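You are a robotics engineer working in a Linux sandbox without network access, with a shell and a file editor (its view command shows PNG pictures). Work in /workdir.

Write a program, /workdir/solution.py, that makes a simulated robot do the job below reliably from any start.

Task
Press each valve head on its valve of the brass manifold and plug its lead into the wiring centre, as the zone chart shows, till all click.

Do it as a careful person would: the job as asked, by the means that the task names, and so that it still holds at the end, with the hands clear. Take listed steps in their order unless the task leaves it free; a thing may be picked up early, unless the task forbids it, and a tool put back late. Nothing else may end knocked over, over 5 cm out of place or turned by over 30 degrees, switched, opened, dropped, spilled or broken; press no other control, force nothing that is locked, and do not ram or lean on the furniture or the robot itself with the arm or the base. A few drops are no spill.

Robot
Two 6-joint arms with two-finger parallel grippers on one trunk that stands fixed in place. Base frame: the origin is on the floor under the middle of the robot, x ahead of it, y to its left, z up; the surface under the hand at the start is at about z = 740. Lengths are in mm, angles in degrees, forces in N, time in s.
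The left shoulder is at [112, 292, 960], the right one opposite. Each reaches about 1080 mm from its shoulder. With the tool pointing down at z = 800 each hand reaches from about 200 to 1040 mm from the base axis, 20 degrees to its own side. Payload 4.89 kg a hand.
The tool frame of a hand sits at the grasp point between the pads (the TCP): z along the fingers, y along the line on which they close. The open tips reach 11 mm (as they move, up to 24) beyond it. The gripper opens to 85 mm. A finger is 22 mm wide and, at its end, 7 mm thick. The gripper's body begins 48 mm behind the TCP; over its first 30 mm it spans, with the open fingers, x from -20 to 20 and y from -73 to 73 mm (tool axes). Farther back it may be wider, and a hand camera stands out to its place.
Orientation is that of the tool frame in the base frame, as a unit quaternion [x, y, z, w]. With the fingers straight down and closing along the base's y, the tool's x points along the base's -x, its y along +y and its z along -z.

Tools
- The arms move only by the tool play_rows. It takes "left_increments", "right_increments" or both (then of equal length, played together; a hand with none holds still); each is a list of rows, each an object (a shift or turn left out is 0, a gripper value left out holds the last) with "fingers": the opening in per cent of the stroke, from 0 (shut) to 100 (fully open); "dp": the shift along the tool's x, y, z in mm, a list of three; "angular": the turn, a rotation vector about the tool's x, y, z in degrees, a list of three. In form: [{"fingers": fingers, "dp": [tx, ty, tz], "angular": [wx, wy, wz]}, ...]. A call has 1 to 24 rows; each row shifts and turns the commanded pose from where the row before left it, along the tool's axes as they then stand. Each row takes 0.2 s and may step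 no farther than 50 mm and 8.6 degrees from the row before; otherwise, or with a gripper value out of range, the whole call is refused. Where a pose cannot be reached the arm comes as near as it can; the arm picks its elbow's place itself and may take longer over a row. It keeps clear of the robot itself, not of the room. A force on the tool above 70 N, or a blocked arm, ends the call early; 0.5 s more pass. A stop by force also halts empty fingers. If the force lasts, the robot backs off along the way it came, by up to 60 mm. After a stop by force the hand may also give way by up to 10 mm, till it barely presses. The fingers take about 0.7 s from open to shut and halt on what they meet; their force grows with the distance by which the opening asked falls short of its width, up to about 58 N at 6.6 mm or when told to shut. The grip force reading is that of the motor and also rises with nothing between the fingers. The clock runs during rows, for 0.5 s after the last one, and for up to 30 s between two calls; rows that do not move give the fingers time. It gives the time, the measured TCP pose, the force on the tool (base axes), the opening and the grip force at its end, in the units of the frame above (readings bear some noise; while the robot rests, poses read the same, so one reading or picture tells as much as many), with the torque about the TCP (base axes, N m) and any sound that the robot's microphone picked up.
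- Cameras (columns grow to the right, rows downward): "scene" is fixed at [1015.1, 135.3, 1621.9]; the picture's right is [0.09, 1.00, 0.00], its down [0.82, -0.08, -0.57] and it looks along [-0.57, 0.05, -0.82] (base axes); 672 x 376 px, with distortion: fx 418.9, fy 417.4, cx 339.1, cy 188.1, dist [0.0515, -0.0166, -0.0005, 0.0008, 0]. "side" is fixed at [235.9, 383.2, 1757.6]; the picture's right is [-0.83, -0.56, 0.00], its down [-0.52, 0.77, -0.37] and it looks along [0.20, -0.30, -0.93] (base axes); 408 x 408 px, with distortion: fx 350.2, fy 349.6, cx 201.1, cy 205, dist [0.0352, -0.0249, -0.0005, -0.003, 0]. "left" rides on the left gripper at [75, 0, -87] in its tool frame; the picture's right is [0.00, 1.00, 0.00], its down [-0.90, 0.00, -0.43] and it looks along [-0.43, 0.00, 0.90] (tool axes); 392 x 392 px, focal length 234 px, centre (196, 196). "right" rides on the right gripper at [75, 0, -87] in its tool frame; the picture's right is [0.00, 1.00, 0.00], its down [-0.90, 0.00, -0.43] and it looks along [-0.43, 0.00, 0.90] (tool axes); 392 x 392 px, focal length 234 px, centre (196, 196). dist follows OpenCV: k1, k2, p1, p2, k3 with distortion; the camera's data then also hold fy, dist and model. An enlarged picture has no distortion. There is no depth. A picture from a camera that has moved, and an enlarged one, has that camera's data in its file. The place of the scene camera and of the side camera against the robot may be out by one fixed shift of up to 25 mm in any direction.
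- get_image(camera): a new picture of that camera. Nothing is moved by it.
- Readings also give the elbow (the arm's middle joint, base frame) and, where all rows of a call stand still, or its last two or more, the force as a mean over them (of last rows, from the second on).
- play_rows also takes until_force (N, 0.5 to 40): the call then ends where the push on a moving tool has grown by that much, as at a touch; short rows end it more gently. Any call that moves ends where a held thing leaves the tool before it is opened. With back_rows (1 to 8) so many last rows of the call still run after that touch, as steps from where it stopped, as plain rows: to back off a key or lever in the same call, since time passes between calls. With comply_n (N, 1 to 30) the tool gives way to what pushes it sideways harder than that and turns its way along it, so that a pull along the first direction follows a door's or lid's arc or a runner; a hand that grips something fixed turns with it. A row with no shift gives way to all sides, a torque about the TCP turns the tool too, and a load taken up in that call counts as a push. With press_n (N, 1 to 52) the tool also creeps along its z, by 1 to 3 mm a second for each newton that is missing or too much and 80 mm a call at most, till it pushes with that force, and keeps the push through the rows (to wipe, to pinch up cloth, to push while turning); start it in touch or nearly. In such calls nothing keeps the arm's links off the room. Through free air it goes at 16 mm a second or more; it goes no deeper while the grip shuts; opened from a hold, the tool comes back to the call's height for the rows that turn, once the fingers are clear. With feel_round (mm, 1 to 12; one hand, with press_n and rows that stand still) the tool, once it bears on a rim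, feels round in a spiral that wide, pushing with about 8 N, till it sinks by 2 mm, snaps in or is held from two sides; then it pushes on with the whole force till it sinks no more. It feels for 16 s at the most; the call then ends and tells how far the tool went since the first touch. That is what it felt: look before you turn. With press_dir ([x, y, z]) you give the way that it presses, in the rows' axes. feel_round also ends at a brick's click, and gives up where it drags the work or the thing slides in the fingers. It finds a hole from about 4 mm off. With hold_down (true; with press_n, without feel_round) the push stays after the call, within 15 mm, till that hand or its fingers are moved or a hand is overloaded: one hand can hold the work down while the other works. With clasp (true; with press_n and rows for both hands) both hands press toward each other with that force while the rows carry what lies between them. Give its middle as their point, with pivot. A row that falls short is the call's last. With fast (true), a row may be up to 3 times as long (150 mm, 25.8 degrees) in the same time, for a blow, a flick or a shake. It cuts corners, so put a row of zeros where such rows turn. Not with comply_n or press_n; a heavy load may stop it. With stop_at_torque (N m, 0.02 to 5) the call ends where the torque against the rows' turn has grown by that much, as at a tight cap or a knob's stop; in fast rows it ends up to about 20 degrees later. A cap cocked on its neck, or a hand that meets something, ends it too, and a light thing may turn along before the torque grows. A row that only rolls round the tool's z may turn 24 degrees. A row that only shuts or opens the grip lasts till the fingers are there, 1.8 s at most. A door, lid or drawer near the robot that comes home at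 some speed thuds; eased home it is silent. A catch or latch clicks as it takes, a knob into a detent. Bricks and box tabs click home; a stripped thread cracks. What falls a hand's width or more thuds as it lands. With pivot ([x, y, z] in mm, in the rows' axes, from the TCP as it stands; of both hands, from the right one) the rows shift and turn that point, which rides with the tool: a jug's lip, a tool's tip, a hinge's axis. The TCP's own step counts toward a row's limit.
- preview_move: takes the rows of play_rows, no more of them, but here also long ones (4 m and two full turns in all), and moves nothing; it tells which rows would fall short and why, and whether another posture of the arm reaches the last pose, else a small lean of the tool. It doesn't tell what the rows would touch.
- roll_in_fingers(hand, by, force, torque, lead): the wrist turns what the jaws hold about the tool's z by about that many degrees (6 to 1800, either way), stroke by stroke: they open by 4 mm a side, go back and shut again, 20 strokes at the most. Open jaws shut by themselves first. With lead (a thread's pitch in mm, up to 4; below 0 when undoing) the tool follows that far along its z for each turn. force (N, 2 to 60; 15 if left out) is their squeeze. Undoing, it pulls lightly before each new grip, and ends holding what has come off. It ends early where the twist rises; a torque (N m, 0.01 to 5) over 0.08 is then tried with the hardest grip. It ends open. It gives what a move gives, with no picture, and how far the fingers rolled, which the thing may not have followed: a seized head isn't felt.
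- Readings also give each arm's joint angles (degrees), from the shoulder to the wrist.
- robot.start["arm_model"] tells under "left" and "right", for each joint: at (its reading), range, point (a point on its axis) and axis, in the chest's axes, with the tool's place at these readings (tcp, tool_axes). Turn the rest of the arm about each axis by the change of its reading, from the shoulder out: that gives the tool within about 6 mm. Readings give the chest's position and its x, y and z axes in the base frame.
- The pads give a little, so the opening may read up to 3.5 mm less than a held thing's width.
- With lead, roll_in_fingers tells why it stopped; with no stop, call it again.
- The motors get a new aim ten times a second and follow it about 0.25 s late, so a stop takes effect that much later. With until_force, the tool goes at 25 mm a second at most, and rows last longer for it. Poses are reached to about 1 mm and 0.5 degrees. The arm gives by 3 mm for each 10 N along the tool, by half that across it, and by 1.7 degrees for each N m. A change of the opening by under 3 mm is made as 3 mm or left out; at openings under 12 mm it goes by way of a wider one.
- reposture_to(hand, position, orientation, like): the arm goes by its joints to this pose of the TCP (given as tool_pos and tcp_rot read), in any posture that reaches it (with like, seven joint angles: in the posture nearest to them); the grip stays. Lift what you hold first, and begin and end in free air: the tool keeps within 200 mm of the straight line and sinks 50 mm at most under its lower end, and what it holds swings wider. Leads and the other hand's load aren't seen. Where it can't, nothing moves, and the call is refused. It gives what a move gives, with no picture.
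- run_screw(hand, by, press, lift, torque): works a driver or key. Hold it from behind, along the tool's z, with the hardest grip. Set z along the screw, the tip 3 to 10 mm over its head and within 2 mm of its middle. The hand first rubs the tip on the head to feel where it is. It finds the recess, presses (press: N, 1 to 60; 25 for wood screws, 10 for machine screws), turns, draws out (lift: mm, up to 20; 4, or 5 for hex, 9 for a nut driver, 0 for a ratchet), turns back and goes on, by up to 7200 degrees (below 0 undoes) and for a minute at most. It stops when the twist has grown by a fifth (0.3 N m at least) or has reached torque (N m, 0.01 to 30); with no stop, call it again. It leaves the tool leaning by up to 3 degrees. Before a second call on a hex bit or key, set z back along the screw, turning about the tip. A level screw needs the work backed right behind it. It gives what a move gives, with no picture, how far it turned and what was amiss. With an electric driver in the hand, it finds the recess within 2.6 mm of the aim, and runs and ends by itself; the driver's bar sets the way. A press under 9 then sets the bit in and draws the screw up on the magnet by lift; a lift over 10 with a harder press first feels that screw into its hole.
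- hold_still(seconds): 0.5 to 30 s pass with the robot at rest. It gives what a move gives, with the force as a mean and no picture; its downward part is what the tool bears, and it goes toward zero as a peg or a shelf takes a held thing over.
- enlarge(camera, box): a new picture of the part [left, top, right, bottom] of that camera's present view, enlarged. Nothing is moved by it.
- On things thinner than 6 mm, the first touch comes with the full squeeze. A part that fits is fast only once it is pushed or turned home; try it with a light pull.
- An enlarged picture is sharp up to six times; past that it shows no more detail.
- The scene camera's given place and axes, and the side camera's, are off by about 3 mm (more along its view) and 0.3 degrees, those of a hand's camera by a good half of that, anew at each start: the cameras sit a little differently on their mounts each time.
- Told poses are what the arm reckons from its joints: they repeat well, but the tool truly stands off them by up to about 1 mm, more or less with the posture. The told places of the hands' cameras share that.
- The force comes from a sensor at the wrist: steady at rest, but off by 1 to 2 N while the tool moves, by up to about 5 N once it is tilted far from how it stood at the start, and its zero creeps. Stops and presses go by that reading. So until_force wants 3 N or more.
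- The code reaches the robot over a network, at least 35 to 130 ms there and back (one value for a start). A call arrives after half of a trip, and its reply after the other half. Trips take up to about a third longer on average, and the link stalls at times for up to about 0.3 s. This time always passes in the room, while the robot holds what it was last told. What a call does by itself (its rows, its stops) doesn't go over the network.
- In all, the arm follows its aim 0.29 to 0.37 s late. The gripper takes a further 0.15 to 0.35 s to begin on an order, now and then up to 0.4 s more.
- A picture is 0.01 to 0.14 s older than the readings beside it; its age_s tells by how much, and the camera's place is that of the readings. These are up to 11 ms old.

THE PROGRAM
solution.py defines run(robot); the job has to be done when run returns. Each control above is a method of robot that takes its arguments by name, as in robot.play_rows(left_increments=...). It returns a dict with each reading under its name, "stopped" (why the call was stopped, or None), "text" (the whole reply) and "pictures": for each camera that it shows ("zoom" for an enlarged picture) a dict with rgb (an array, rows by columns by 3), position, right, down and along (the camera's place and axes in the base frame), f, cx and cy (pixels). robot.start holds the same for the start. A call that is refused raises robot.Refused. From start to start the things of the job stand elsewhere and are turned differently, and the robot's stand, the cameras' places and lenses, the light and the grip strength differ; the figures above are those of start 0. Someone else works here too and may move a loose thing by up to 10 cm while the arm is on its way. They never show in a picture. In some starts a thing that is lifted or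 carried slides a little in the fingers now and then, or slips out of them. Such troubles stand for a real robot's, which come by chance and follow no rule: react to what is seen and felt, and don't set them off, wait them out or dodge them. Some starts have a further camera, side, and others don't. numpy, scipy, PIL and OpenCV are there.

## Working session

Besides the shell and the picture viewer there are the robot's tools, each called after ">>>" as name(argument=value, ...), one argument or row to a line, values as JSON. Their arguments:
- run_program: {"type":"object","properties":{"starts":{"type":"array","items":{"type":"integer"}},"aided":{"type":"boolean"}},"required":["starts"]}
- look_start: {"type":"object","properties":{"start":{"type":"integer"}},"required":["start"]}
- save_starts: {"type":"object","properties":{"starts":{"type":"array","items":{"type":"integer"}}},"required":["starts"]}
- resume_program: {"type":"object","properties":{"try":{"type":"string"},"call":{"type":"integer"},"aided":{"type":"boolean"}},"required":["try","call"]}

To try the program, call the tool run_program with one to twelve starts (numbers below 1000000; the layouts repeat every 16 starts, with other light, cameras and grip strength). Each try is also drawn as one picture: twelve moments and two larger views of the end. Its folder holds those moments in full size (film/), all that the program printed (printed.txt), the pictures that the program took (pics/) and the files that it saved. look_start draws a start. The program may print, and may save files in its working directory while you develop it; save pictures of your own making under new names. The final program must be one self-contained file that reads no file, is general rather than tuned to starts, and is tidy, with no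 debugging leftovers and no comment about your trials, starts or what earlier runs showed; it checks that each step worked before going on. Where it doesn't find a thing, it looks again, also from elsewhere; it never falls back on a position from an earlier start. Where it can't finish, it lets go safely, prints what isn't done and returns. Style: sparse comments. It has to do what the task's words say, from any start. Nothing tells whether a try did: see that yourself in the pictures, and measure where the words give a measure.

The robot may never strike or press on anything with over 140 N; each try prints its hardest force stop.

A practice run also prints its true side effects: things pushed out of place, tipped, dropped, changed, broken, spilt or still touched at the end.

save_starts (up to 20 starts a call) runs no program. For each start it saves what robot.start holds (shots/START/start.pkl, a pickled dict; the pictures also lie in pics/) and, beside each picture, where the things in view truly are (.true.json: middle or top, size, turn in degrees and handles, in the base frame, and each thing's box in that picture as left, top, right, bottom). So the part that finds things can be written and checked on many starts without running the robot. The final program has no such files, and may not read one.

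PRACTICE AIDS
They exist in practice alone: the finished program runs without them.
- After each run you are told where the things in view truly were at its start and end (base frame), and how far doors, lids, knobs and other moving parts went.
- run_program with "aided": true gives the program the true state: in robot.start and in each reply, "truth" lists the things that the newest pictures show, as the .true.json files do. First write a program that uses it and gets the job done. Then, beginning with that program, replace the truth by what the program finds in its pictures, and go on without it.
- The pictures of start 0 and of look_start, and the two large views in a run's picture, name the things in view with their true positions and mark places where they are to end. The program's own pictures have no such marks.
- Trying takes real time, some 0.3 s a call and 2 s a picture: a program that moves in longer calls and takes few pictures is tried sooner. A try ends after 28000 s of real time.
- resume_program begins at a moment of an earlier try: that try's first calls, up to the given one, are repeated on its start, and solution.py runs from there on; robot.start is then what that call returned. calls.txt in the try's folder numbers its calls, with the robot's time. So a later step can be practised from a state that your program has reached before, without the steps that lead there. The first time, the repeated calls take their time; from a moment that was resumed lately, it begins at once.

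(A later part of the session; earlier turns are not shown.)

```bash
cd /workdir; cat src/e_plan.py
```

```text
# ---------------------------------------------------------------- planning

Plan = namedtuple('Plan', 'cost arm thing grasp opening width purpose goal')
DETOURS = {'head': {'fit': 0, 'stand': 70, 'lay': 170, 'tow': 300}, 'plug': {'fit': 0, 'lay': 60, 'tow': 90}}
# The mast, both shoulders and the parked arm's upper link, as x, y toward the parked arm, radius and top.
BODY = (0, 0, 45, 1800), (60, -420, 75, 1030), (60, 420, 75, 1030), (175, 347, 70, 1030), (150, 300, 85, 1430)
ROBOT = {side: [obstacle(np.array([x, sign * y, 0]) + drum(radius, 0, top), rounding=1.0) for x, y, radius, top in BODY]
         for side, sign in (('left', -1), ('right', 1))}


def gripper_spheres(opening):
    """The gripper and its wrist as spheres (x, y, z, radius) in the tool frame."""
    tip, half = finger_reach(opening), opening / 2
    finger = [(x, half + y, tip - z, 0) for x in (-11, 0, 11) for y, z in ((0, 0), (7, 0), (13, 4), (13, 18), (13, 34))]
    finger += [(x, half + y, tip - z, 5) for x in (-17, 0, 17) for y, z in ((4, 47), (17, 47), (31, 48), (31, 70))]
    body = [(0, 0, -68, 26), (82, 0, -100, 27), (55, 0, -105, 24), (-42, 0, -103, 30)]
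    body += [(0, 0, z, 46) for z in (-110, -150, -190)] + [(0, 0, -242, 62)]
    return np.array(finger + [(x, -y, z, r) for x, y, z, r in finger] + body, float)


def head_grasps(head):
    """Grasps as (TCP, axes, width, what they allow, cost)."""
    axis = head.axis
    top = Z if abs(axis[2]) < 0.8 else X
    for spin in range(0, 360, 15):
        out = turn(axis, spin) @ frame(axis, top)[:, 0]
        yield head.p + axis * 19, frame(-axis, out), 2 * HEAD_RADIUS, ('fit', 'stand'), 0
        for side in (1, -1):
            R = frame(-out, side * cross(axis, out))
            for raised, aside in ((5, 0), (5, -10), (5, 10), (24, 0)):
                yield head.p + out * raised + R[:, 0] * aside, R, HEAD_LENGTH, ('lay',), 12 + 0.6 * raised + abs(aside)
            for pitch, offset in itertools.product((30, 40, 50, 60, 70, 90, 110, 135), (9, 14, 3)):
                z = -turn(cross(axis, out), pitch) @ axis
                grip = head.p + axis * (offset if pitch <= 90 else 9 - offset)
                cost = abs(pitch - 52) / 4 + abs(offset - 9) / 2 if pitch <= 70 else abs(offset - 9) / 2
                yield (grip - z * 11, frame(z, side * cross(cross(axis, out), z)), 2 * HEAD_RADIUS,
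                       ('stand', 'lay') if pitch <= 70 else ('lay',), cost)


def plug_grasps(plug):
    for out in (plug.R[:, 0], plug.R[:, 1], -plug.R[:, 0], -plug.R[:, 1]):
        for lean, side, depth in itertools.product((12, 20, 30, 42, 0, -15, -30, -45), (1, -1), (5.5, 2.5)):
            z = turn(cross(plug.axis, out), lean) @ -out
            sine, cosine = abs(np.sin(np.radians(lean))), np.cos(np.radians(lean))
            beyond = (depth - 11 * sine) / cosine
            p = plug.p - plug.axis * (1.5 if lean > 0 else 0) - z * (finger_reach(PLUG_WIDTH) - beyond)
            yield (p, frame(z, side * cross(cross(plug.axis, out), z)), PLUG_WIDTH,
                   ('fit', 'lay') if lean > 0 else ('lay',), abs(lean - 12) / 3 + (5.5 - depth) + 8 * (side > 0))
        # Where there is no room beside it, a plug is taken by its ends, above the pin and the sleeve.
        for lean, side in itertools.product((25, -25, 40, -40, 0), (1, -1)):
            z = turn(plug.axis, lean) @ -out
            yield (plug.p - z * (finger_reach(PLUG_LENGTH) + 5.2), frame(z, side * cross(plug.axis, z)), PLUG_LENGTH,
                   ('lay',), 20 if lean else 28)


def scattered(places, costs, count=8):
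    """The indices of some cheap places that lie apart from each other."""
    for _ in range(count):
        best = np.argmin(costs)
        yield best
        costs = np.where(np.linalg.norm(places - places[best], axis=1) < 45, np.inf, costs)


class Planner:
    """Chooses grasps and places for one thing that keep the hand clear of all else on the bench."""

    def __init__(self, bench, thing, others, leads, tried):
        self.bench, self.thing = bench, thing
        self.seated = bench.holds(thing)
        self.partner = next((other for other in others if other.colour == thing.colour), None)
        self.tethered = self.partner is not None and bench.holds(self.partner)
        self.hanging = not thing.match and thing.p[0] < bench.edge + 15 and self.partner is not None
        self.tried = [plan for plan in tried if plan.thing.name == thing.name]
        self.obstacles = bench.obstacles + sum((other.obstacles() for other in others), [])
        own = leads[thing.colour]
        self.spot_costs = self.rate_spots(np.vstack([own[np.linalg.norm(own - thing.p, axis=1) > 70], np.zeros(3),
                                                     *(leads[colour] for colour in COLOURS if colour != thing.colour)]))

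    def rate_spots(self, leads):
        """How ill each spot on the bench suits the thing as a place from which to go on to its home."""
        spots, home = self.bench.spots, self.bench.home(self.thing.kind, self.thing.colour)[0]
        return (45 * ramp(cKDTree(leads).query(spots)[0], 32, 18)
                + 80 * ramp(clearance(spots[:, None], 0, self.obstacles), 80, 30) ** 2
                + np.linalg.norm((spots - self.thing.p)[:, :2], axis=1) / 12
                + np.linalg.norm((spots - home)[:, :2], axis=1) / 25
                + 70 * ramp(-np.sign(home[1]) * spots[:, 1], 100, 260)
                + 40 * ramp(spots[:, 0] - self.bench.edge, 130, 50))

    def hand_costs(self, poses, opening, least=1.5):
        """How near the gripper comes to things in each pose, as a cost; infinite where it would touch."""
        spheres = gripper_spheres(opening)
        places, turns = (np.array(part) for part in zip(*poses))
        points = places[:, None] + spheres[:, :3] @ turns.transpose(0, 2, 1)
        gap = clearance(points, spheres[:, 3], self.obstacles)
        free = (gap > least) & ((points[..., 2] - spheres[:, 3]).min(axis=1) > TABLE + 1.5)
        return np.where(free, 30 * ramp(gap, 9, 1.5) ** 2 + 4 * ramp(gap, 30, 9), np.inf)

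    def arm_cost(self, arm, p, R):
        """How awkward a pose is for an arm, there and at the height that it travels at."""
        cost = 0.0
        for place in (p, at_height(p, max(p[2], TRAVEL_HEIGHT))):
            solved = arm.chain.joints(place, R)
            if solved is None or arm.chain.slack(solved[0]) < 3:
                return np.inf
            elbow, *wrist = solved[1]
            links = np.array([*wrist, (2 * wrist[0] + elbow) / 3, (wrist[0] + 2 * elbow) / 3])
            hand = place + np.array([[0, 0, -60], [0, 0, -150], [0, 0, -242], [70, 0, -100]]) @ R.T
            gap = min(clearance(links[None], 65, self.obstacles)[0], links[:, 2].min() - 80 - TABLE,
                      clearance(np.vstack([links[:3], hand])[None], 70, ROBOT[arm.side])[0])
            if gap < 0:
                return np.inf
            cost = max(cost, 20 * ramp(arm.chain.slack(solved[0]), 22, 3) + 15 * ramp(gap, 30, 0))
        return cost

    def viewpoints(self, arm, attempt):
        """Three ways to look at the thing from close by that the arm can take, or None."""
        def cost(back, up, aside, yaw):
            pose = looking_at(self.thing.p, back, up, aside, yaw)
            return self.hand_costs([pose], STROKE)[0] + self.arm_cost(arm, *pose)

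        wanted = (-45, -105, 15)[attempt % 3]
        options = [[(125, 255, 0, yaw), (0, 255, 0, yaw + 45), (125, 255, 0, yaw + 90)] for yaw in range(-165, 180, 30)]
        costs = [sum(cost(*viewpoint) for viewpoint in option) + abs(option[0][3] - wanted) / 6 for option in options]
        return options[np.argmin(costs)] if np.isfinite(min(costs)) else None

    def snagging(self, leads, p, R, width, opening):
        """The cost of the leads that lie where the fingers go."""
        x, y, z = np.abs((leads - p) @ R + [0, 0, 20]).T
        in_way = (x < 13) & (y > width / 2 - 6) & (y < opening / 2 + 14) & (z < finger_reach(width) + 20)
        failures = sum(np.linalg.norm(p - plan.grasp[0]) < 12 and angle_between(R, plan.grasp[1]) < 14 for plan in self.tried)
        return 85 * ramp((in_way & (y < opening / 2 + 3)).sum(), 0, 30) + 15 * ramp(in_way.sum(), 0, 40) + 25 * failures

    def approach_costs(self, poses, width, opening):
        return np.max([self.hand_costs([(p - R[:, 2] * back, R) for p, R in poses], span)
                       for back, span in ((0, width), (0, opening), (HOVER / 2, opening), (HOVER, opening))], axis=0)

    def grasps(self, leads):
        """The grasps for which there is room, cheapest first."""
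        thing, found = self.thing, []
        options = [grasp for grasp in (head_grasps if thing.kind == 'head' else plug_grasps)(thing) if grasp[1][2, 2] < -0.45]
        leads = np.vstack([*leads.values(), thing.stub() if thing.kind == 'head' else np.zeros(3)])
        for width, (gap, extra) in itertools.product({grasp[2] for grasp in options}, ((9, 0), (4.5, 6))):
            batch, opening = [grasp for grasp in options if grasp[2] == width], width + 2 * gap
            for (p, R, _, purposes, cost), crowding in zip(batch, self.approach_costs([grasp[:2] for grasp in batch], width, opening)):
                if np.isfinite(crowding):
                    cost += crowding + extra + self.snagging(leads, p, R, width, opening) + 40 * abs(R[2, 1])
                    found.append((cost, (p, R), opening, width, purposes))
        return sorted(found, key=lambda grasp: grasp[0])

    def tows(self, arm, leads):
        """Plans to pinch the thing's lead and pull it out into the open."""
        thing, opening = self.thing, 18.0
        own = leads.get(thing.colour, np.zeros((0, 3)))
        own = own[np.unique(own // 4, axis=0, return_index=True)[1]]
        if len(own) < 10:
            return
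        foreign = np.vstack([np.zeros(3), *(points for colour, points in leads.items() if colour != thing.colour)])
        start = thing.placed(np.array([HEAD_RADIUS, 0, STUB_LEVEL]) if thing.kind == 'head' else -Z * PLUG_LENGTH / 2)
        slacks = along_lead(own, start)
        for k in np.unique(own // 10, axis=0, return_index=True)[1]:
            stretch, slack = own[np.linalg.norm(own - own[k], axis=1) < 12], slacks[k]
            middle = stretch.mean(axis=0)
            tether = np.linalg.norm(middle - self.partner.p) if self.partner else LEAD_LENGTH / 2
            if not 25 < slack < 400 or len(stretch) < 5 or tether < 100 * self.tethered:
                continue
            _, extents, (tangent, *_) = np.linalg.svd(stretch - middle, full_matrices=False)
            p = at_height(middle, max(middle[2] - 4, TABLE + 2) + finger_reach(0))
            for R in (frame(-Z, tangent), frame(-Z, -tangent)) if abs(tangent[2]) < 0.6 else ():
                cost = (slack / 4 + (middle[2] - TABLE) / 2 + 40 * extents[1] / extents[0] + self.arm_cost(arm, p, R)
                        + self.approach_costs([(p, R)], 0, opening)[0] + self.snagging(foreign, p, R, 0, opening))
                if np.isfinite(cost):
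                    further, end = self.tow_end(arm, R, *((0, tether - 20) if self.hanging else (slack, LEAD_LENGTH - slack)))
                    if np.isfinite(further):
                        yield Plan(cost + further, arm, thing, (p, R), opening, LEAD_WIDTH, 'tow', (end, R))

    def tow_end(self, arm, R, slack, leash):
        """The cost of the best place to pull a lead to so that its thing trails to an open spot, and that place."""
        spots = self.bench.spots
        ways = spots - at_height(self.thing.p, TABLE - 1)
        ends = spots + unit(ways) * [slack, slack, 0] + Z * 45
        costs = (self.spot_costs / 3 + 35 * (np.linalg.norm(ways, axis=1) < 70)
                 + 50 * ramp(clearance(ends[:, None] - Z * 45, 0, self.obstacles), 80, 30)
                 + np.where(ends[:, 0] < self.bench.edge + 20, np.inf, 0))
        if self.partner:
            costs += np.maximum(np.linalg.norm(ends - self.partner.p, axis=1) - leash, 0) / 2
        for k in scattered(ends, costs):
            crowding = self.hand_costs([(ends[k], R)], 18)[0]
            if np.isfinite(crowding + self.arm_cost(arm, ends[k], R)):
                return costs[k] + crowding, ends[k]
        return np.inf, None

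    def hoist(self, p, R):
        """The pose to which a lead, pinched at p, is raised to bring up what hangs over the bench's edge."""
        ahead = at_height(p - self.partner.p, 0)
        return at_height(self.partner.p + unit(ahead) * min(120, np.linalg.norm(ahead)), TABLE + 320), R

    def homes(self):
        """The poses in which the thing can be fitted, with their costs."""
        p, R = self.bench.home(self.thing.kind, self.thing.colour)
        if self.seated:
            return [((p, frame(R[:, 2], self.thing.R[:, 0])), 0)]
        if self.thing.kind == 'plug':
            return [((p, R @ turn(Z, roll)), 0) for roll in (0, 90, 180, 270)]
        return [((p, R @ turn(Z, spin)), abs(spin) / 3) for spin in (0, 15, -15, 25, -30)]

    def places(self, hold, upright):
        """Poses on a bare part of the bench, with their costs."""
        thing, axis = self.thing, hold[1][:, 2]
        up = axis if upright else unit(axis * axis[2] - Z)
        level = frame(up, Y if abs(up[1]) < 0.7 else X).T @ hold[1]
        height = HEAD_LENGTH / 2 if upright else HEAD_RADIUS if thing.kind == 'head' else PLUG_WIDTH / 2
        turns = [turn(Z, yaw) @ level for yaw in range(0, 360, 20)]
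        swings = [abs(bearing(R[:, 2])) if thing.kind == 'plug' else angle_between(R, thing.R) for R in turns]
        if thing.kind == 'head' and not upright:
            # The hand that stands a head up leans in over its cap, and has most room for that along the bench.
            swings = [swing + 600 * ramp(abs(abs(bearing(R[:, 2])) - 105), 20, 60) for swing, R in zip(swings, turns)]
        return [((self.bench.spots[k] + Z * height, R), self.spot_costs[k] + swing / 6)
                for k in scattered(self.bench.spots, self.spot_costs) for R, swing in zip(turns, swings)]

    def best_goal(self, arm, grasp, width, purpose):
        hold = within(grasp, (self.thing.p, self.thing.R))
        goals = self.homes() if purpose == 'fit' else self.places(hold, purpose == 'stand')
        poses = [holding(hold, goal) for goal, _ in goals]
        costs = np.array([cost for _, cost in goals]) + np.max(
            [self.hand_costs([(p - R[:, 2] * back, R) for p, R in poses], width + RELEASE, least=0.5)
             for back in (0, HOVER)], axis=0)
        roll = arm.chain.joints(*grasp)[0][5]
        best = (np.inf, None)
        for k in np.argsort(costs)[:40]:
            if costs[k] < best[0]:
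                cost = costs[k] + self.arm_cost(arm, *poses[k])
                if cost < best[0]:
                    cost += 40 * ramp(abs(arm.chain.joints(*poses[k])[0][5] - roll), 140, 300)
                    best = min(best, (cost, goals[k][0]), key=lambda option: option[0])
        return best

    def plans(self, arms, leads):
        """Ways to fit the thing, or else to bring it into a pose from which it can be fitted; the best first."""
        grasps, plans = self.grasps(leads) if self.thing.match else [], []
        detours = sorted((detour + 35 * sum(plan.purpose == purpose for plan in self.tried), purpose)
                         for purpose, detour in DETOURS[self.thing.kind].items() if purpose == 'fit' or not self.seated)
        for (detour, purpose), arm in itertools.product(detours, arms):
            if any(plan.cost < detour for plan in plans):
                break
            if purpose == 'tow':
                plans += [plan._replace(cost=detour + plan.cost) for plan in self.tows(arm, leads)]
            usable = ((cost + self.arm_cost(arm, *grasp), grasp, opening, width)
                      for cost, grasp, opening, width, purposes in grasps if purpose in purposes)
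            usable = sorted(itertools.islice((option for option in usable if np.isfinite(option[0])), 40),
                            key=lambda option: option[0])
            for cost, grasp, opening, width in usable[:24 if purpose == 'fit' else 6]:
                further, goal = self.best_goal(arm, grasp, width, purpose)
                if goal is not None:
                    plans.append(Plan(detour + cost + further, arm, self.thing, grasp, opening, width, purpose, goal))
        return sorted(plans, key=lambda plan: plan.cost)

    def feasible(self, plan):
        """Whether the robot agrees that the arm gets to the grasp, on to the goal and away again."""
        arm, (p0, R0) = plan.arm, plan.grasp
        hold = within(plan.grasp, (self.thing.p, self.thing.R))
        p1, R1 = plan.goal if plan.purpose == 'tow' else holding(hold, plan.goal)
        height, clear = max(p0[2], p1[2]) + 60, p1 - R1[:, 2] * HOVER
        goals = [plan.grasp, (at_height(p0, height), R0), (at_height(p1, height), R1), (p1, R1), (clear, R1),
                 (at_height(clear, max(clear[2], TRAVEL_HEIGHT)), R1)]
        try:
            return arm.can_pass(arm.overhead(p0 - R0[:, 2] * HOVER, R0) + goals)
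        except Setback:
            return False

    def way(self, arm, hold, width, goal, wanted):
        """A clear way for the held thing to a tool pose: up, across as near the wanted height as can be, and down."""
        (p0, R0), (p1, R1) = arm.aim, goal
        radius = 36 if self.thing.kind == 'head' else 26
        for height in sorted((40, 65, 90, 120, 150, 190, 240, 330), key=lambda height: abs(height - wanted)):
            z = max(TABLE + 30 + height, p0[2], p1[2])
            ends = (at_height(p0, z), R0), (at_height(p1, z), R1)
            poses = arm.chain.route(*ends, step=12)
            if poses and (z <= TRAVEL_HEIGHT or arm.can_pass([*ends, goal])):
                held = np.array([p + R @ hold[0] for p, R in poses])
                gaps = clearance(held[:, None], radius, self.obstacles)
                if gaps.min() > min(8, gaps[-1] - 1) and self.hand_costs(poses, width, least=8).max() < np.inf:
                    return [*ends, goal]
        raise Setback(f'there is no clear way for the {self.thing.name}')
```

```bash
cd /workdir; cat src/c_fixtures.py; cat dev/hook2.py; cat dev/show.py; cat dev/resume.py; cat tmp/sb.py
```

```text
# ---------------------------------------------------------------- manifold, wiring centre and chart

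VALVES = np.outer((1.5 - np.arange(4)) * VALVE_PITCH, Y) + Z * (VALVE_TOP - TABLE)
SOCKETS = np.outer((1.5 - np.arange(4)) * SOCKET_PITCH, Y) + Z * (SOCKET_HEIGHT - TABLE)
BOX_DEPTH, BOX_HALF = 75.0, 120.0
CHART_HALF = np.array([150.0, 210.0])
CHART_TILT, CHART_MIDDLE = turn(Y, -60), TABLE + 139


def valve_shape(step, offsets=(np.zeros(3),)):
    disc = lathe('white', (VALVE_RADIUS - 2, 0), (0, 0), step) + lathe('white', (VALVE_RADIUS, -2), (VALVE_RADIUS - 2, 0), step)
    rim = lathe('not white', (VALVE_RADIUS + 10, -8), (VALVE_RADIUS + 3, -8), step, 0.7)
    return Shape(step, *(moved(disc + rim, offset) for offset in offsets))


def box_shape(step):
    top = BOX_TOP - TABLE
    return Shape(step, block('white', (0, -BOX_HALF, BOARD_TOP - TABLE), (BOX_DEPTH, BOX_HALF, top), step),
                 band('not white', BOX_DEPTH / 2 + 14, BOX_HALF + 6, 20, top / 2, step, 1.0, BOX_DEPTH / 2))


def chart_shape(step):
    face = level_grid((step / 2, step / 2), *CHART_HALF, step, 0.0)
    return Shape(step, patches('white', face, Z, step ** 2), band('not white', *CHART_HALF, 2 * step, 0.0, step, 2.0))


def chart_corners(p, R):
    return p + box_corners((*-CHART_HALF, 0), (*CHART_HALF, 0)) @ R.T


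def find_fixed(name, views, make, steps, middle, tilt=np.eye(3), claimed=()):
    """Searches the bench about middle for a large thing that roughly faces the robot; gives its place and axes."""
    evidence = Evidence(views, make(steps[0]), claimed=claimed)
    places = level_grid(middle, 280, 480, steps[0] * 1.2, middle[2]).reshape(-1, 3)
    best = []
    for yaw in range(-24, 25, 8):
        R = turn(Z, yaw) @ tilt
        scores = evidence.rate(places, np.broadcast_to(R, (len(places), 3, 3)))
        best.append(evidence.climb(places[np.argmax(scores)], R, [X, Y], [Z / 100], steps[0] / 2, 1))
    p, R, _ = max(best, key=lambda fit: fit[2])
    evidence = Evidence(views, make(steps[1]), claimed=claimed)
    p, R, _ = evidence.climb(p, R, [X, Y], [Z / 100], 2, 0.2)
    if evidence.match(p, R) < 0.35:
        raise Setback(f'the {name} is not to be seen')
    return p, R


def flatten(view, corner, across, down, size, scale):
    """A flat patch of the scene, seen square on: its brightness, and where that can be trusted."""
    columns, rows = np.meshgrid(*(np.arange(0.5, extent * scale) / scale for extent in size))
    points = corner + columns[..., None] * across + rows[..., None] * down
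    return view.sample(view.shades['value'], points), points


def ink(value, reach):
    """How much darker than the paper about it each pixel is, from 0 to 1."""
    paper = cv2.morphologyEx(cv2.GaussianBlur(value, (0, 0), 1), cv2.MORPH_CLOSE, np.ones((reach, reach), np.uint8))
    return np.clip(1 - value / np.maximum(paper, 0.05), 0, 1)


def marks(dark, least_height):
    """The boxes (left, top, right, bottom) of the letters in a strip, from left to right."""
    mask = (dark > 0.5 * np.percentile(dark, 99)).astype(np.uint8)
    boxes = [(x, y, x + w, y + h) for x, y, w, h, _ in cv2.connectedComponentsWithStats(mask)[2][1:]
             if h >= least_height and x > 0 and x + w < mask.shape[1]]
    return np.array(sorted(boxes)).reshape(-1, 4)


def cut_out(dark, boxes):
    (left, top), (right, bottom) = boxes[:, :2].min(axis=0), boxes[:, 2:].max(axis=0)
    return dark[top:bottom, left:right]


def likeness(word, sign):
    """How well a word, at its best size and place, agrees with the part of a sign that is in sight."""
    dark, in_sight = sign
    rows, columns, best = *dark.shape, 0.0
    for height in rows * np.geomspace(0.2, 0.8, 40):
        width = height * word.shape[1] / word.shape[0]
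        if width < columns:
            scaled = cv2.resize(word, (round(width), round(height)), interpolation=cv2.INTER_AREA)
            sheet = np.pad(scaled, [((outer - inner) // 2 + 14,) * 2 for outer, inner in zip(dark.shape, scaled.shape)])
            blurred = (cv2.GaussianBlur(image, (0, 0), 1.5) for image in (sheet, dark))
            scores = cv2.matchTemplate(*blurred, cv2.TM_CCOEFF_NORMED, mask=in_sight)
            best = max(best, np.where(abs(scores) < 1, scores, 0).max())
    return best


def pair_up(table):
    """For each word, the index of the sign that reads the same, from a table of their likenesses."""
    orders = sorted(itertools.permutations(range(4)), key=lambda order: -table[range(4), order].sum())
    best, next_best = (table[range(4), order].sum() for order in orders[:2])
    if best < 2.4 or best - next_best < 0.3:
        raise Setback('the writing is not clear')
    return list(orders[0])


def read_chart(view, p, R):
    """The room word and the zone digit that the chart gives for each colour."""
    value, points = flatten(view, p + R @ [*CHART_HALF, 0], -R[:, 1], -R[:, 0], 2 * CHART_HALF[::-1], 2)
    dark, rows = ink(value, 25), {}
    for colour in COLOURS:
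        dot = cv2.blur(view.sample(view.shades[colour], points)[:, :200], (41, 41))
        if dot.max() < 0.6:
            raise Setback('the chart is not to be seen')
        row = int(np.nonzero(dot > 0.8 * dot.max())[0].mean())
        strip = dark[max(row - 42, 0):row + 42]
        letters = marks(strip, 18)
        if len(letters) < 3:
            raise Setback('the chart is not to be seen')
        words = np.split(letters, np.nonzero(letters[1:, 0] - letters[:-1, 2] > 24)[0] + 1)
        room = min(words, key=lambda word: abs(word[0, 0] + word[-1, 2] - strip.shape[1]))
        rows[colour] = cut_out(strip, room), cut_out(strip, letters[-1:])
    return rows


def read_sign(view, middle, R, size):
    """The ink on a sign that faces the robot, and where its paper is in sight."""
    value, points = flatten(view, middle + R @ [0, size[0] / 2, size[1] / 2], -R[:, 1], -Z, size, 4)
    white = view.sample(view.shades['white'] * view.clear, points) > 0.5
    paper = (white & (value > 0.6 * np.percentile(value, 95))).astype(np.uint8)
    paper = cv2.erode(cv2.morphologyEx(paper, cv2.MORPH_CLOSE, np.ones((21, 21), np.uint8)), np.ones((5, 5), np.uint8))
    lead = (view.sample(sum(view.shades[colour] for colour in COLOURS), points) > 0.5) & (value > 0.3)
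    in_sight = paper * (1 - cv2.dilate(lead.astype(np.uint8), np.ones((7, 7), np.uint8)))
    return ink(value, 25) * in_sight, in_sight


def sight_socket(view, socket, R, slack):
    """The middle of the round hole near socket, or None."""
    value, points = flatten(view, socket + R @ [0, slack + 8, slack + 8], -R[:, 1], -Z, (2 * slack + 16,) * 2, 5)
    dark = ink(value, 51)
    hole = (np.hypot(*np.mgrid[-27:28, -27:28]) < 17).astype(np.float32)
    _, likeness, _, (column, row) = cv2.minMaxLoc(cv2.matchTemplate(dark, hole, cv2.TM_CCOEFF_NORMED))
    patch = np.s_[row:row + 55, column:column + 55]
    if likeness < 0.65 or dark[patch].max() < 0.3:
        return None
    weights = ramp(dark[patch] / dark[patch].max(), 0.3, 0.6)
    middle = np.tensordot(weights, points[patch], 2) / weights.sum()
    return view.on_level(view.project(middle), SOCKET_HEIGHT)


def fit_row(spots, layout):
    """The place and axes of a fixture from the sighted spots, by index, of a row on it."""
    if len(spots) < 3:
        raise Setback('too little of a row is to be seen')
    seen, known = np.array(list(spots.values())), layout[list(spots)]
    R = turn(Z, bearing(((seen - seen.mean(axis=0)) * (known - known.mean(axis=0))[:, 1:2]).sum(axis=0)) - 90)
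    p = at_height((seen - known @ R.T).mean(axis=0), TABLE)
    if np.abs(seen - p - known @ R.T).max() > 2.5:
        raise Setback('the row does not fit')
    return p, R


def find_edge(view, near):
    """The x at which the bench's front edge runs."""
    grid = level_grid((near[0], view.place[1]), 130, 200, 2.0, TABLE)
    wooden = view.sample(view.shades['wood'], grid).mean(axis=1)
    steps = np.cumsum(0.4 - wooden)
    return grid[np.argmax(steps), 0, 0]


def persist(step):
    """Repeats a step from other viewpoints till it works."""
    for offset in VIEWPOINTS:
        try:
            return step(*offset)
        except Setback as setback:
            reason = setback
    raise reason


class Bench:
    """The fixed things on the bench, and the valve and the socket that belong to each colour."""

    def __init__(self, link):
        self.link, self.readings = link, np.zeros((2, 4, 4))
        self.manifold, self.box, self.chart, self.edge = persist(self.find_fixtures)
        self.tune(link.left, self.manifold[0])
        self.manifold = persist(self.measure_manifold)
        self.tune(link.right, self.box[0])
        self.box = persist(self.measure_box)
        self.valves, self.sockets = persist(self.read_assignment)
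        self.lay_out()

    def find_fixtures(self, back, aside, up):
        views = self.link.scan([np.array([500.0, y, TABLE]) for y in (300, 80, -80, -300)], 2 * back, 480 + up, aside)
        ahead = self.link.scan([np.array([400.0, y, TABLE]) for y in (100, -100)], back, 430 + up, aside, lean=45)
        for arm in self.link.arms:
            arm.white = white_point([view for view in views + ahead if view.arm is arm])
        chart = find_fixed('chart', ahead, chart_shape, (24, 10), (850, 0, CHART_MIDDLE), CHART_TILT)
        claimed, middle = [('white', chart_corners(*chart))], (650, 0, TABLE)
        manifold = find_fixed('manifold', views, lambda step: valve_shape(step, VALVES), (8, 3), middle, claimed=claimed)
        box = find_fixed('wiring centre', views, box_shape, (16, 5), middle, claimed=claimed)
        front = np.array([manifold[0][0] - 330, 0, TABLE])
        return manifold, box, chart, find_edge(self.link.scan([front + Y * 150], -40, 400 + up, aside, lean=-20)[0], front)

    def tune(self, arm, fixture):
        self.link.use(arm)
        middle = fixture - X * 170
        views = [arm.peer(middle, back, up, yaw=yaw)
                 for back, up, yaw in ((100, 270, 85), (190, 330, 0), (60, 200, 0), (-20, 290, 0), (100, 270, -85))]
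        arm.camera_fix = calibrate(views, middle)

    def measure_manifold(self, back, aside, up):
        arm, (p, R), spots = self.link.use(self.link.left), self.manifold, {}
        for pair in ((0, 1), (2, 3)):
            middle = p + R @ VALVES[list(pair)].mean(axis=0)
            view = arm.peer(middle, 20 + back / 2, 200 + up, aside / 2, span=150)
            evidence = Evidence([view], valve_shape(1.5), near=middle)
            for k in pair:
                spot = evidence.climb(p + R @ VALVES[k], R, [X, Y], [], 2, 0.1)[0]
                if evidence.match(spot, R) > 0.55:
                    spots[k] = spot
        return fit_row(spots, VALVES)

    def measure_box(self, back, aside, up):
        arm, (p, R), spots = self.link.use(self.link.right), self.box, {}
        for pair in ((0, 1), (2, 3)):
            view = arm.peer(p + R @ SOCKETS[list(pair)].mean(axis=0), 170 + back, 170 + up, aside, lean=15, span=130)
            sighted = {k: sight_socket(view, p + R @ SOCKETS[k], R, 8) for k in pair}
            spots.update({k: spot for k, spot in sighted.items() if spot is not None})
        return fit_row(spots, SOCKETS)

    def read_assignment(self, back, aside, up):
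        arm, (p, R), digits = self.link.use(self.link.right), self.box, []
        sockets = p + SOCKETS @ R.T
        for pair in (sockets[:2], sockets[2:]):
            view = arm.peer(pair.mean(axis=0) + Z * 20, 190 + back, 130 + up, aside, lean=25, span=130)
            digits += [read_sign(view, socket + Z * 21, R, (32, 26)) for socket in pair]

        arm, (p, R), labels = self.link.use(self.link.left), self.manifold, []
        valves = p + VALVES @ R.T
        for pair in (valves[:2], valves[2:]):
            view = arm.peer(pair.mean(axis=0) - Z * 35, 200 + back, 130 + up, aside, lean=25, span=150)
            labels += [read_sign(view, valve + R @ [-16, 0, -35], R, (62, 28)) for valve in pair]

        p, R = self.chart
        view = arm.peer(p, 430 + back, 290 + up, aside, yaw=bearing(-R[:, 2]), lean=50, span=480)
        p, R, _ = Evidence([view], chart_shape(6), near=p).climb(p, R, [X, Y], [Z / 100], 4, 0.3)
        for table, words, signs in zip(self.readings, zip(*read_chart(view, p, R).values()), (labels, digits)):
            table += [[likeness(word, sign) for sign in signs] for word in words]
        return [dict(zip(COLOURS, places[pair_up(table)])) for places, table in zip((valves, sockets), self.readings)]

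    def lay_out(self):
        """Works out what the fixed things hide in pictures, what room they take and what room they leave."""
        def part(pose, low, high):
            return pose[0] + box_corners(low, high) @ pose[1].T

        top = BOARD_TOP - TABLE
        bar = part(self.manifold, (-19, -152, top), (19, 152, 84))
        valves = part(self.manifold, (-20, -113, top), (20, 113, VALVE_TOP - TABLE))
        case = part(self.box, (0, -BOX_HALF, top), (BOX_DEPTH, BOX_HALF, BOX_TOP - TABLE))
        self.claims = [('yellow', bar), ('white', bar), ('white', valves), ('white', case)]
        self.claims += [(colour, chart_corners(*self.chart)) for colour in (*COLOURS, 'white')]
        manifold = [bar, valves, part(self.manifold, (-66, -171, 0), (66, 171, top + 1)),
                    part(self.manifold, (-38, -122, 0), (0, 122, top + 8)), part(self.manifold, (0, -105, 0), (66, 105, 60))]
        self.obstacles = [obstacle(points, self.manifold[1][:, 0]) for points in manifold]
        self.obstacles += [obstacle(points, self.box[1][:, 0]) for points in (case, part(self.box, (-2, -151, 0), (77, 151, top + 1)))]
        for low in np.linspace(-CHART_HALF[0], CHART_HALF[0], 6)[:-1]:
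            face = part(self.chart, (low - 25, -CHART_HALF[1] - 5, -60), (low + 60, CHART_HALF[1] + 5, 8))
            self.obstacles.append(obstacle(face, self.chart[1][:, 2]))
        self.obstacles.append(obstacle(box_corners((-100, -520, 0), (min(190, self.edge), 520, TABLE + 57))))
        self.middle = np.array([self.edge + 190, (self.manifold[0][1] + self.box[0][1]) / 2, TABLE])
        spots = level_grid(self.middle, 140, 400, 10.0, TABLE).reshape(-1, 3)
        self.spots = spots[spots[:, 0] < min(self.manifold[0][0], self.box[0][0]) - 70]

    def span(self, colour):
        return np.linalg.norm(self.sockets[colour] - self.valves[colour])

    def holds(self, thing):
        return bool(np.linalg.norm(thing.p - self.home(thing.kind, thing.colour)[0]) < 12)

    def home(self, kind, colour):
        """The pose of a fitted plug, or of a fitted head; a lead with far to go leaves it more toward the sockets."""
        if kind == 'plug':
            inward = self.box[1][:, 0]
            return self.sockets[colour] - inward * PLUG_LENGTH / 2, frame(inward, Z)
        sideways = 0.7 * ramp(self.span(colour), 250, 420) * unit(self.box[0] - self.manifold[0])
        return at_height(self.valves[colour], VALVE_SEAT + HEAD_LENGTH / 2), frame(Z, sideways - self.manifold[1][:, 0])

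# ---- dev hooks
import pickle, traceback, time, inspect as _inspect
np.set_printoptions(precision=1, suppress=True, linewidth=200)
LOG = open('log.txt', 'w')
TR = open('trace.txt', 'w')
def log(*a):
    print(*a, file=LOG, flush=True); print('#', *a, file=TR, flush=True)
ALL, TRUE, NCALL = [], {}, [0]
class Proxy:
    def __init__(s, r): s.r, s.start, s.Refused = r, r.start, r.Refused; s.note(r.start)
    def note(s, out):
        s.fresh = {}
        for t in out.get('truth') or []:
            if 'name' in t: TRUE[t['name']] = t; s.fresh[t['name']] = t
    def __getattr__(s, name):
        def call(**k):
            out = getattr(s.r, name)(**k); NCALL[0] += 1; s.note(out)
            if name == 'play_rows':
                side = 'left' if 'left_increments' in k else 'right'
                o = {a: b for a, b in k.items() if 'increments' not in a}
                print(NCALL[0], '%.0f' % out['t'], _inspect.stack(0)[4].function if len(_inspect.stack(0)) > 4 else '', side[0], len(k[side + '_increments']), o or '', np.array(out[side + '_tool_pos']), 'F', np.array(out[side + '_contact_force']),
                      'w', out[side + '_gripper_width'], out['stopped'] or '', out.get('heard') or '', file=TR, flush=True)
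                if 'out of reach' in out['text']: log('   short @%d' % NCALL[0], [v for k, v in out.items() if 'out of reach' in k])
                if out['stopped']: log('   stop @%d' % NCALL[0], out['stopped'].replace('the force on the tool changed by as much as was asked', 'touch').split(';')[0].replace('stopped in ', '')[:70], np.array(out[side + '_contact_force']))
                if out.get('heard'): log('   heard @%d' % NCALL[0], out['heard'], np.array(out[side + '_contact_force']))
            return out
        return call
_vi = View.__init__
def _init(s, picture, arm):
    _vi(s, picture, arm)
    s.n = len(ALL)
    ALL.append(dict(pic=picture, side=arm.side, pose=arm.pose, width=arm.width, fix=arm.camera_fix.copy(), white=arm.white.copy(), call=NCALL[0],
                    tag='/'.join(f.function for f in _inspect.stack(0)[2:7]), truth=dict(arm.link.robot.fresh)))
View.__init__ = _init
def spy(name, show=lambda a, r: r, owner=None, before=None):
    f = getattr(owner, name) if owner else globals()[name]
    def g(*a, **k):
        t = time.process_time()
        if before: log(name, '@%d v%d' % (NCALL[0], len(ALL)), before(a))
        try: r = f(*a, **k)
        except Setback as e:
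            if owner is not Errand: log(name, '@%d v%d' % (NCALL[0], len(ALL)), 'SETBACK', e)
            raise
        except Exception:
            log(name, 'SETBACK EXC', traceback.format_exc()); raise
        text = show(a, r) if show else None
        if text is not None: log(name, '@%d v%d' % (NCALL[0], len(ALL)), text, '(%.1fs)' % (time.process_time() - t) if time.process_time() - t > 2 else '')
        return r
    if owner: setattr(owner, name, g)
    else: globals()[name] = g
def true_of(t): return TRUE.get(f'{t.colour} valve head' if t.kind == 'head' else f'{t.colour} zone plug')
def tilt(R): return round(float(np.degrees(np.arccos(np.clip(R[2, 2], -1, 1)))))
def err(t, p=None):
    T = true_of(t)
    return '' if not T else 'err %s T%s/%s' % ((t.p if p is None else p) - T['centre'], T.get('tilt', 0), T.get('yaw'))
def tell(t): return 'None' if t is None else '%s %s tilt %d ax %.0f ex %.0f m %.2f %s' % (t.name, t.p, tilt(t.R), bearing(t.axis), bearing(t.R[:, 0]), t.match, err(t))
spy('__init__', lambda a, r: (a[0].manifold[0], a[0].box[0], a[0].chart[0], a[0].edge, round(bearing(a[0].manifold[1][:, 0]), 2), round(bearing(a[0].box[1][:, 0]), 2), round(bearing(-a[0].chart[1][:, 2]), 2)), Bench)
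for n in ('find_fixtures', 'measure_manifold', 'measure_box', 'read_assignment'): spy(n, None, Bench)
spy('survey', lambda a, r: '; '.join('%s%s %s t%d' % (k[1][0], k[0][0], t.p.round().astype(int), tilt(t.R)) + ('' if not true_of(t) or np.linalg.norm(t.p - true_of(t)['centre']) < 5 else ' !' + str(true_of(t)['centre'])) + (' m%.2f' % t.match if t.match < 0.6 else '') for k, t in a[0].things.items() if k not in a[0].fitted), Job)
spy('find', lambda a, r: tell(r), Job)
_in = Job.install
def _install(s, key):
    log('======== @%d v%d' % (NCALL[0], len(ALL)), *key)
    try: _in(s, key)
    except Setback as e:
        log('SETBACK @%d v%d' % (NCALL[0], len(ALL)), e); raise
    except Exception:
        log('SETBACK EXC', traceback.format_exc()); raise
Job.install = _install
spy('inspect', lambda a, r: 'fitted %d' % len(a[0].fitted), Job)
def _plan(a):
    P = a[0].plan; g = P.goal if P.purpose == 'tow' else holding(within(P.grasp, (P.thing.p, P.thing.R)), P.goal)
    return '%s %s %s cost %.0f open %.0f tilt %d->%d goal %s' % (P.grasp[0], P.arm.side, P.purpose, P.cost, P.opening, 180 - tilt(P.grasp[1]), 180 - tilt(g[1]), P.goal[0])
spy('feasible', lambda a, r: None if r else 'NO', Planner)
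spy('escape', lambda a, r: 'done', Arm)
spy('run', None, Errand, _plan)
def _sh(a, r):
    e = a[0]; return 'd %s ang %.1f c %.2f w %.1f | nominal %s | seen %s' % (r[0], r[1], r[2], e.arm.width, err(e.thing, a[1]), err(e.thing, a[1] + r[0])[:22])
spy('sight_hold', _sh, Errand)
spy('grip', lambda a, r: 'w %.1f z %.1f' % (a[0].width, a[0].pose[0][2]) if a[1] == 0 and a[0].width < 14 else None, Arm)
spy('socket_crossed', lambda a, r: 'YES' if r else None, Errand)
spy('press', lambda a, r: '%s off %s F %s' % (r, a[0].arm.pose[0] - a[1], a[0].arm.force), Errand)
spy('way', lambda a, r: 'z %.0f for %d' % (r[0][0][2], a[5]) if a[5] > 120 else None, Planner)
_run = run
def run(robot):
    try: _run(Proxy(robot))
    except Exception:
        log(traceback.format_exc()); print('EXC', traceback.format_exc()[-300:])
    log('calls', NCALL[0], 'views', len(ALL))
    log('FIX', {v['side']: (v['fix'].tolist(), v['white'].tolist()) for v in ALL})
    for v in ALL:
        v['pic'] = dict(v['pic'], rgb=None, jpg=cv2.imencode('.jpg', np.asarray(v['pic']['rgb']), [cv2.IMWRITE_JPEG_QUALITY, 96, cv2.IMWRITE_JPEG_SAMPLING_FACTOR, cv2.IMWRITE_JPEG_SAMPLING_FACTOR_444])[1])
    pickle.dump(ALL, open('views.pkl', 'wb'))
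# usage: show.py run cols n1 n2 ... [p]   (raw + optional paint)
exec(open('/workdir/dev/off.py').read())
a=sys.argv[1:]; pt='p' in a; a=[x for x in a if x!='p']
path=sorted(glob.glob(f'/workdir/runs/{a[0]}*/views.pkl'),key=len)[0]; cols=int(a[1]); ns=[int(x) for x in a[2:]]
V=load(path,ns); ims=[]
for n in ns:
    for im in ([raw(V[n]),paint(V[n])] if pt else [raw(V[n])]):
        cv2.putText(im,str(n),(3,14),0,.5,(255,0,255),1); ims.append(im)
while len(ims)%cols: ims.append(ims[0]*0)
cv2.imwrite('/workdir/tmp/a.png',np.vstack([np.hstack(ims[k:k+cols]) for k in range(0,len(ims),cols)]))
# usage: resume.py RUN "gh rh bh yh rp ..." [extra python]  -> solution.py with the bench of that run and those things fitted
import sys,re,pickle,subprocess,numpy as np
d='/workdir/runs/'+sys.argv[1]
fix=([eval(l[4:]) for l in open(d+'/log.txt') if l.startswith('FIX')] or [None])[0]
l=[l for l in open(d+'/log.txt') if l.startswith('__init__')][0]
n=[float(x) for x in re.findall(r'-?\d+\.?\d*(?:e-?\d+)?',l.split(' ',3)[3].replace('float64',''))]
cy=n[12] if l.count('float64')>3 else np.degrees(np.arctan2(0,1))
subprocess.run('/workdir/mk.sh')
open('/workdir/solution.py','a').write(f'''
def _bench(s, link):
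    s.link = link; n = {n}
    s.manifold, s.box, s.chart, s.edge = (np.array(n[0:3]), turn(Z, n[10])), (np.array(n[3:6]), turn(Z, n[11])), (np.array(n[6:9]), turn(Z, {cy}) @ CHART_TILT), n[9]
    s.valves = dict(zip(COLOURS, s.manifold[0] + VALVES @ s.manifold[1].T)); s.sockets = dict(zip(COLOURS, (s.box[0] + SOCKETS @ s.box[1].T)[[2, 0, 3, 1]]))
    for arm, fx in zip(link.arms, (s.manifold, s.box)):
        if {fix}: arm.camera_fix, arm.white = map(np.array, ({fix} or dict())[arm.side])
        else:
            arm.white = white_point([link.use(arm).peer(s.box[0] + Y * 100, 100, 400), arm.peer(s.chart[0], 430, 290, lean=45)]); s.tune(arm, fx[0])
    s.lay_out(); log('__init__ @0 v0', n)
Bench.__init__ = _bench
_ji = Job.__init__
def _job(s, link):
    _ji(s, link)
    for w in {sys.argv[2]!r}.split():
        key = dict(h='head', p='plug')[w[1]], [c for c in COLOURS if c[0] == w[0]][0]
        s.fitted.add(key); s.things[key] = Thing(*key, *s.bench.home(*key))
    {sys.argv[3] if len(sys.argv)>3 else 'pass'}
Job.__init__ = _job
''')
import sys,glob,re
for d in sorted(glob.glob('/workdir/runs/%s_*'%sys.argv[1])):
    if any(d.endswith('start'+s) for s in sys.argv[2:]): continue
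    L=open(d+'/log.txt').read().split('\n')
    for i,l in enumerate(L):
        if l.startswith('SETBACK') or 'Traceback' in l or 'heard' in l and 'pop' in l or l.startswith('FORCED') or l.startswith('inspect') and not l.endswith('fitted 8'):
            j=max([k for k in range(i) if L[k].startswith('find')] or [i])
            print(d.split('_')[-1], l[:90])
            if l.startswith('SETBACK'):
                for m in L[j:i][:5]: print('      ',re.sub(r'\s+',' ',m)[:135])
```

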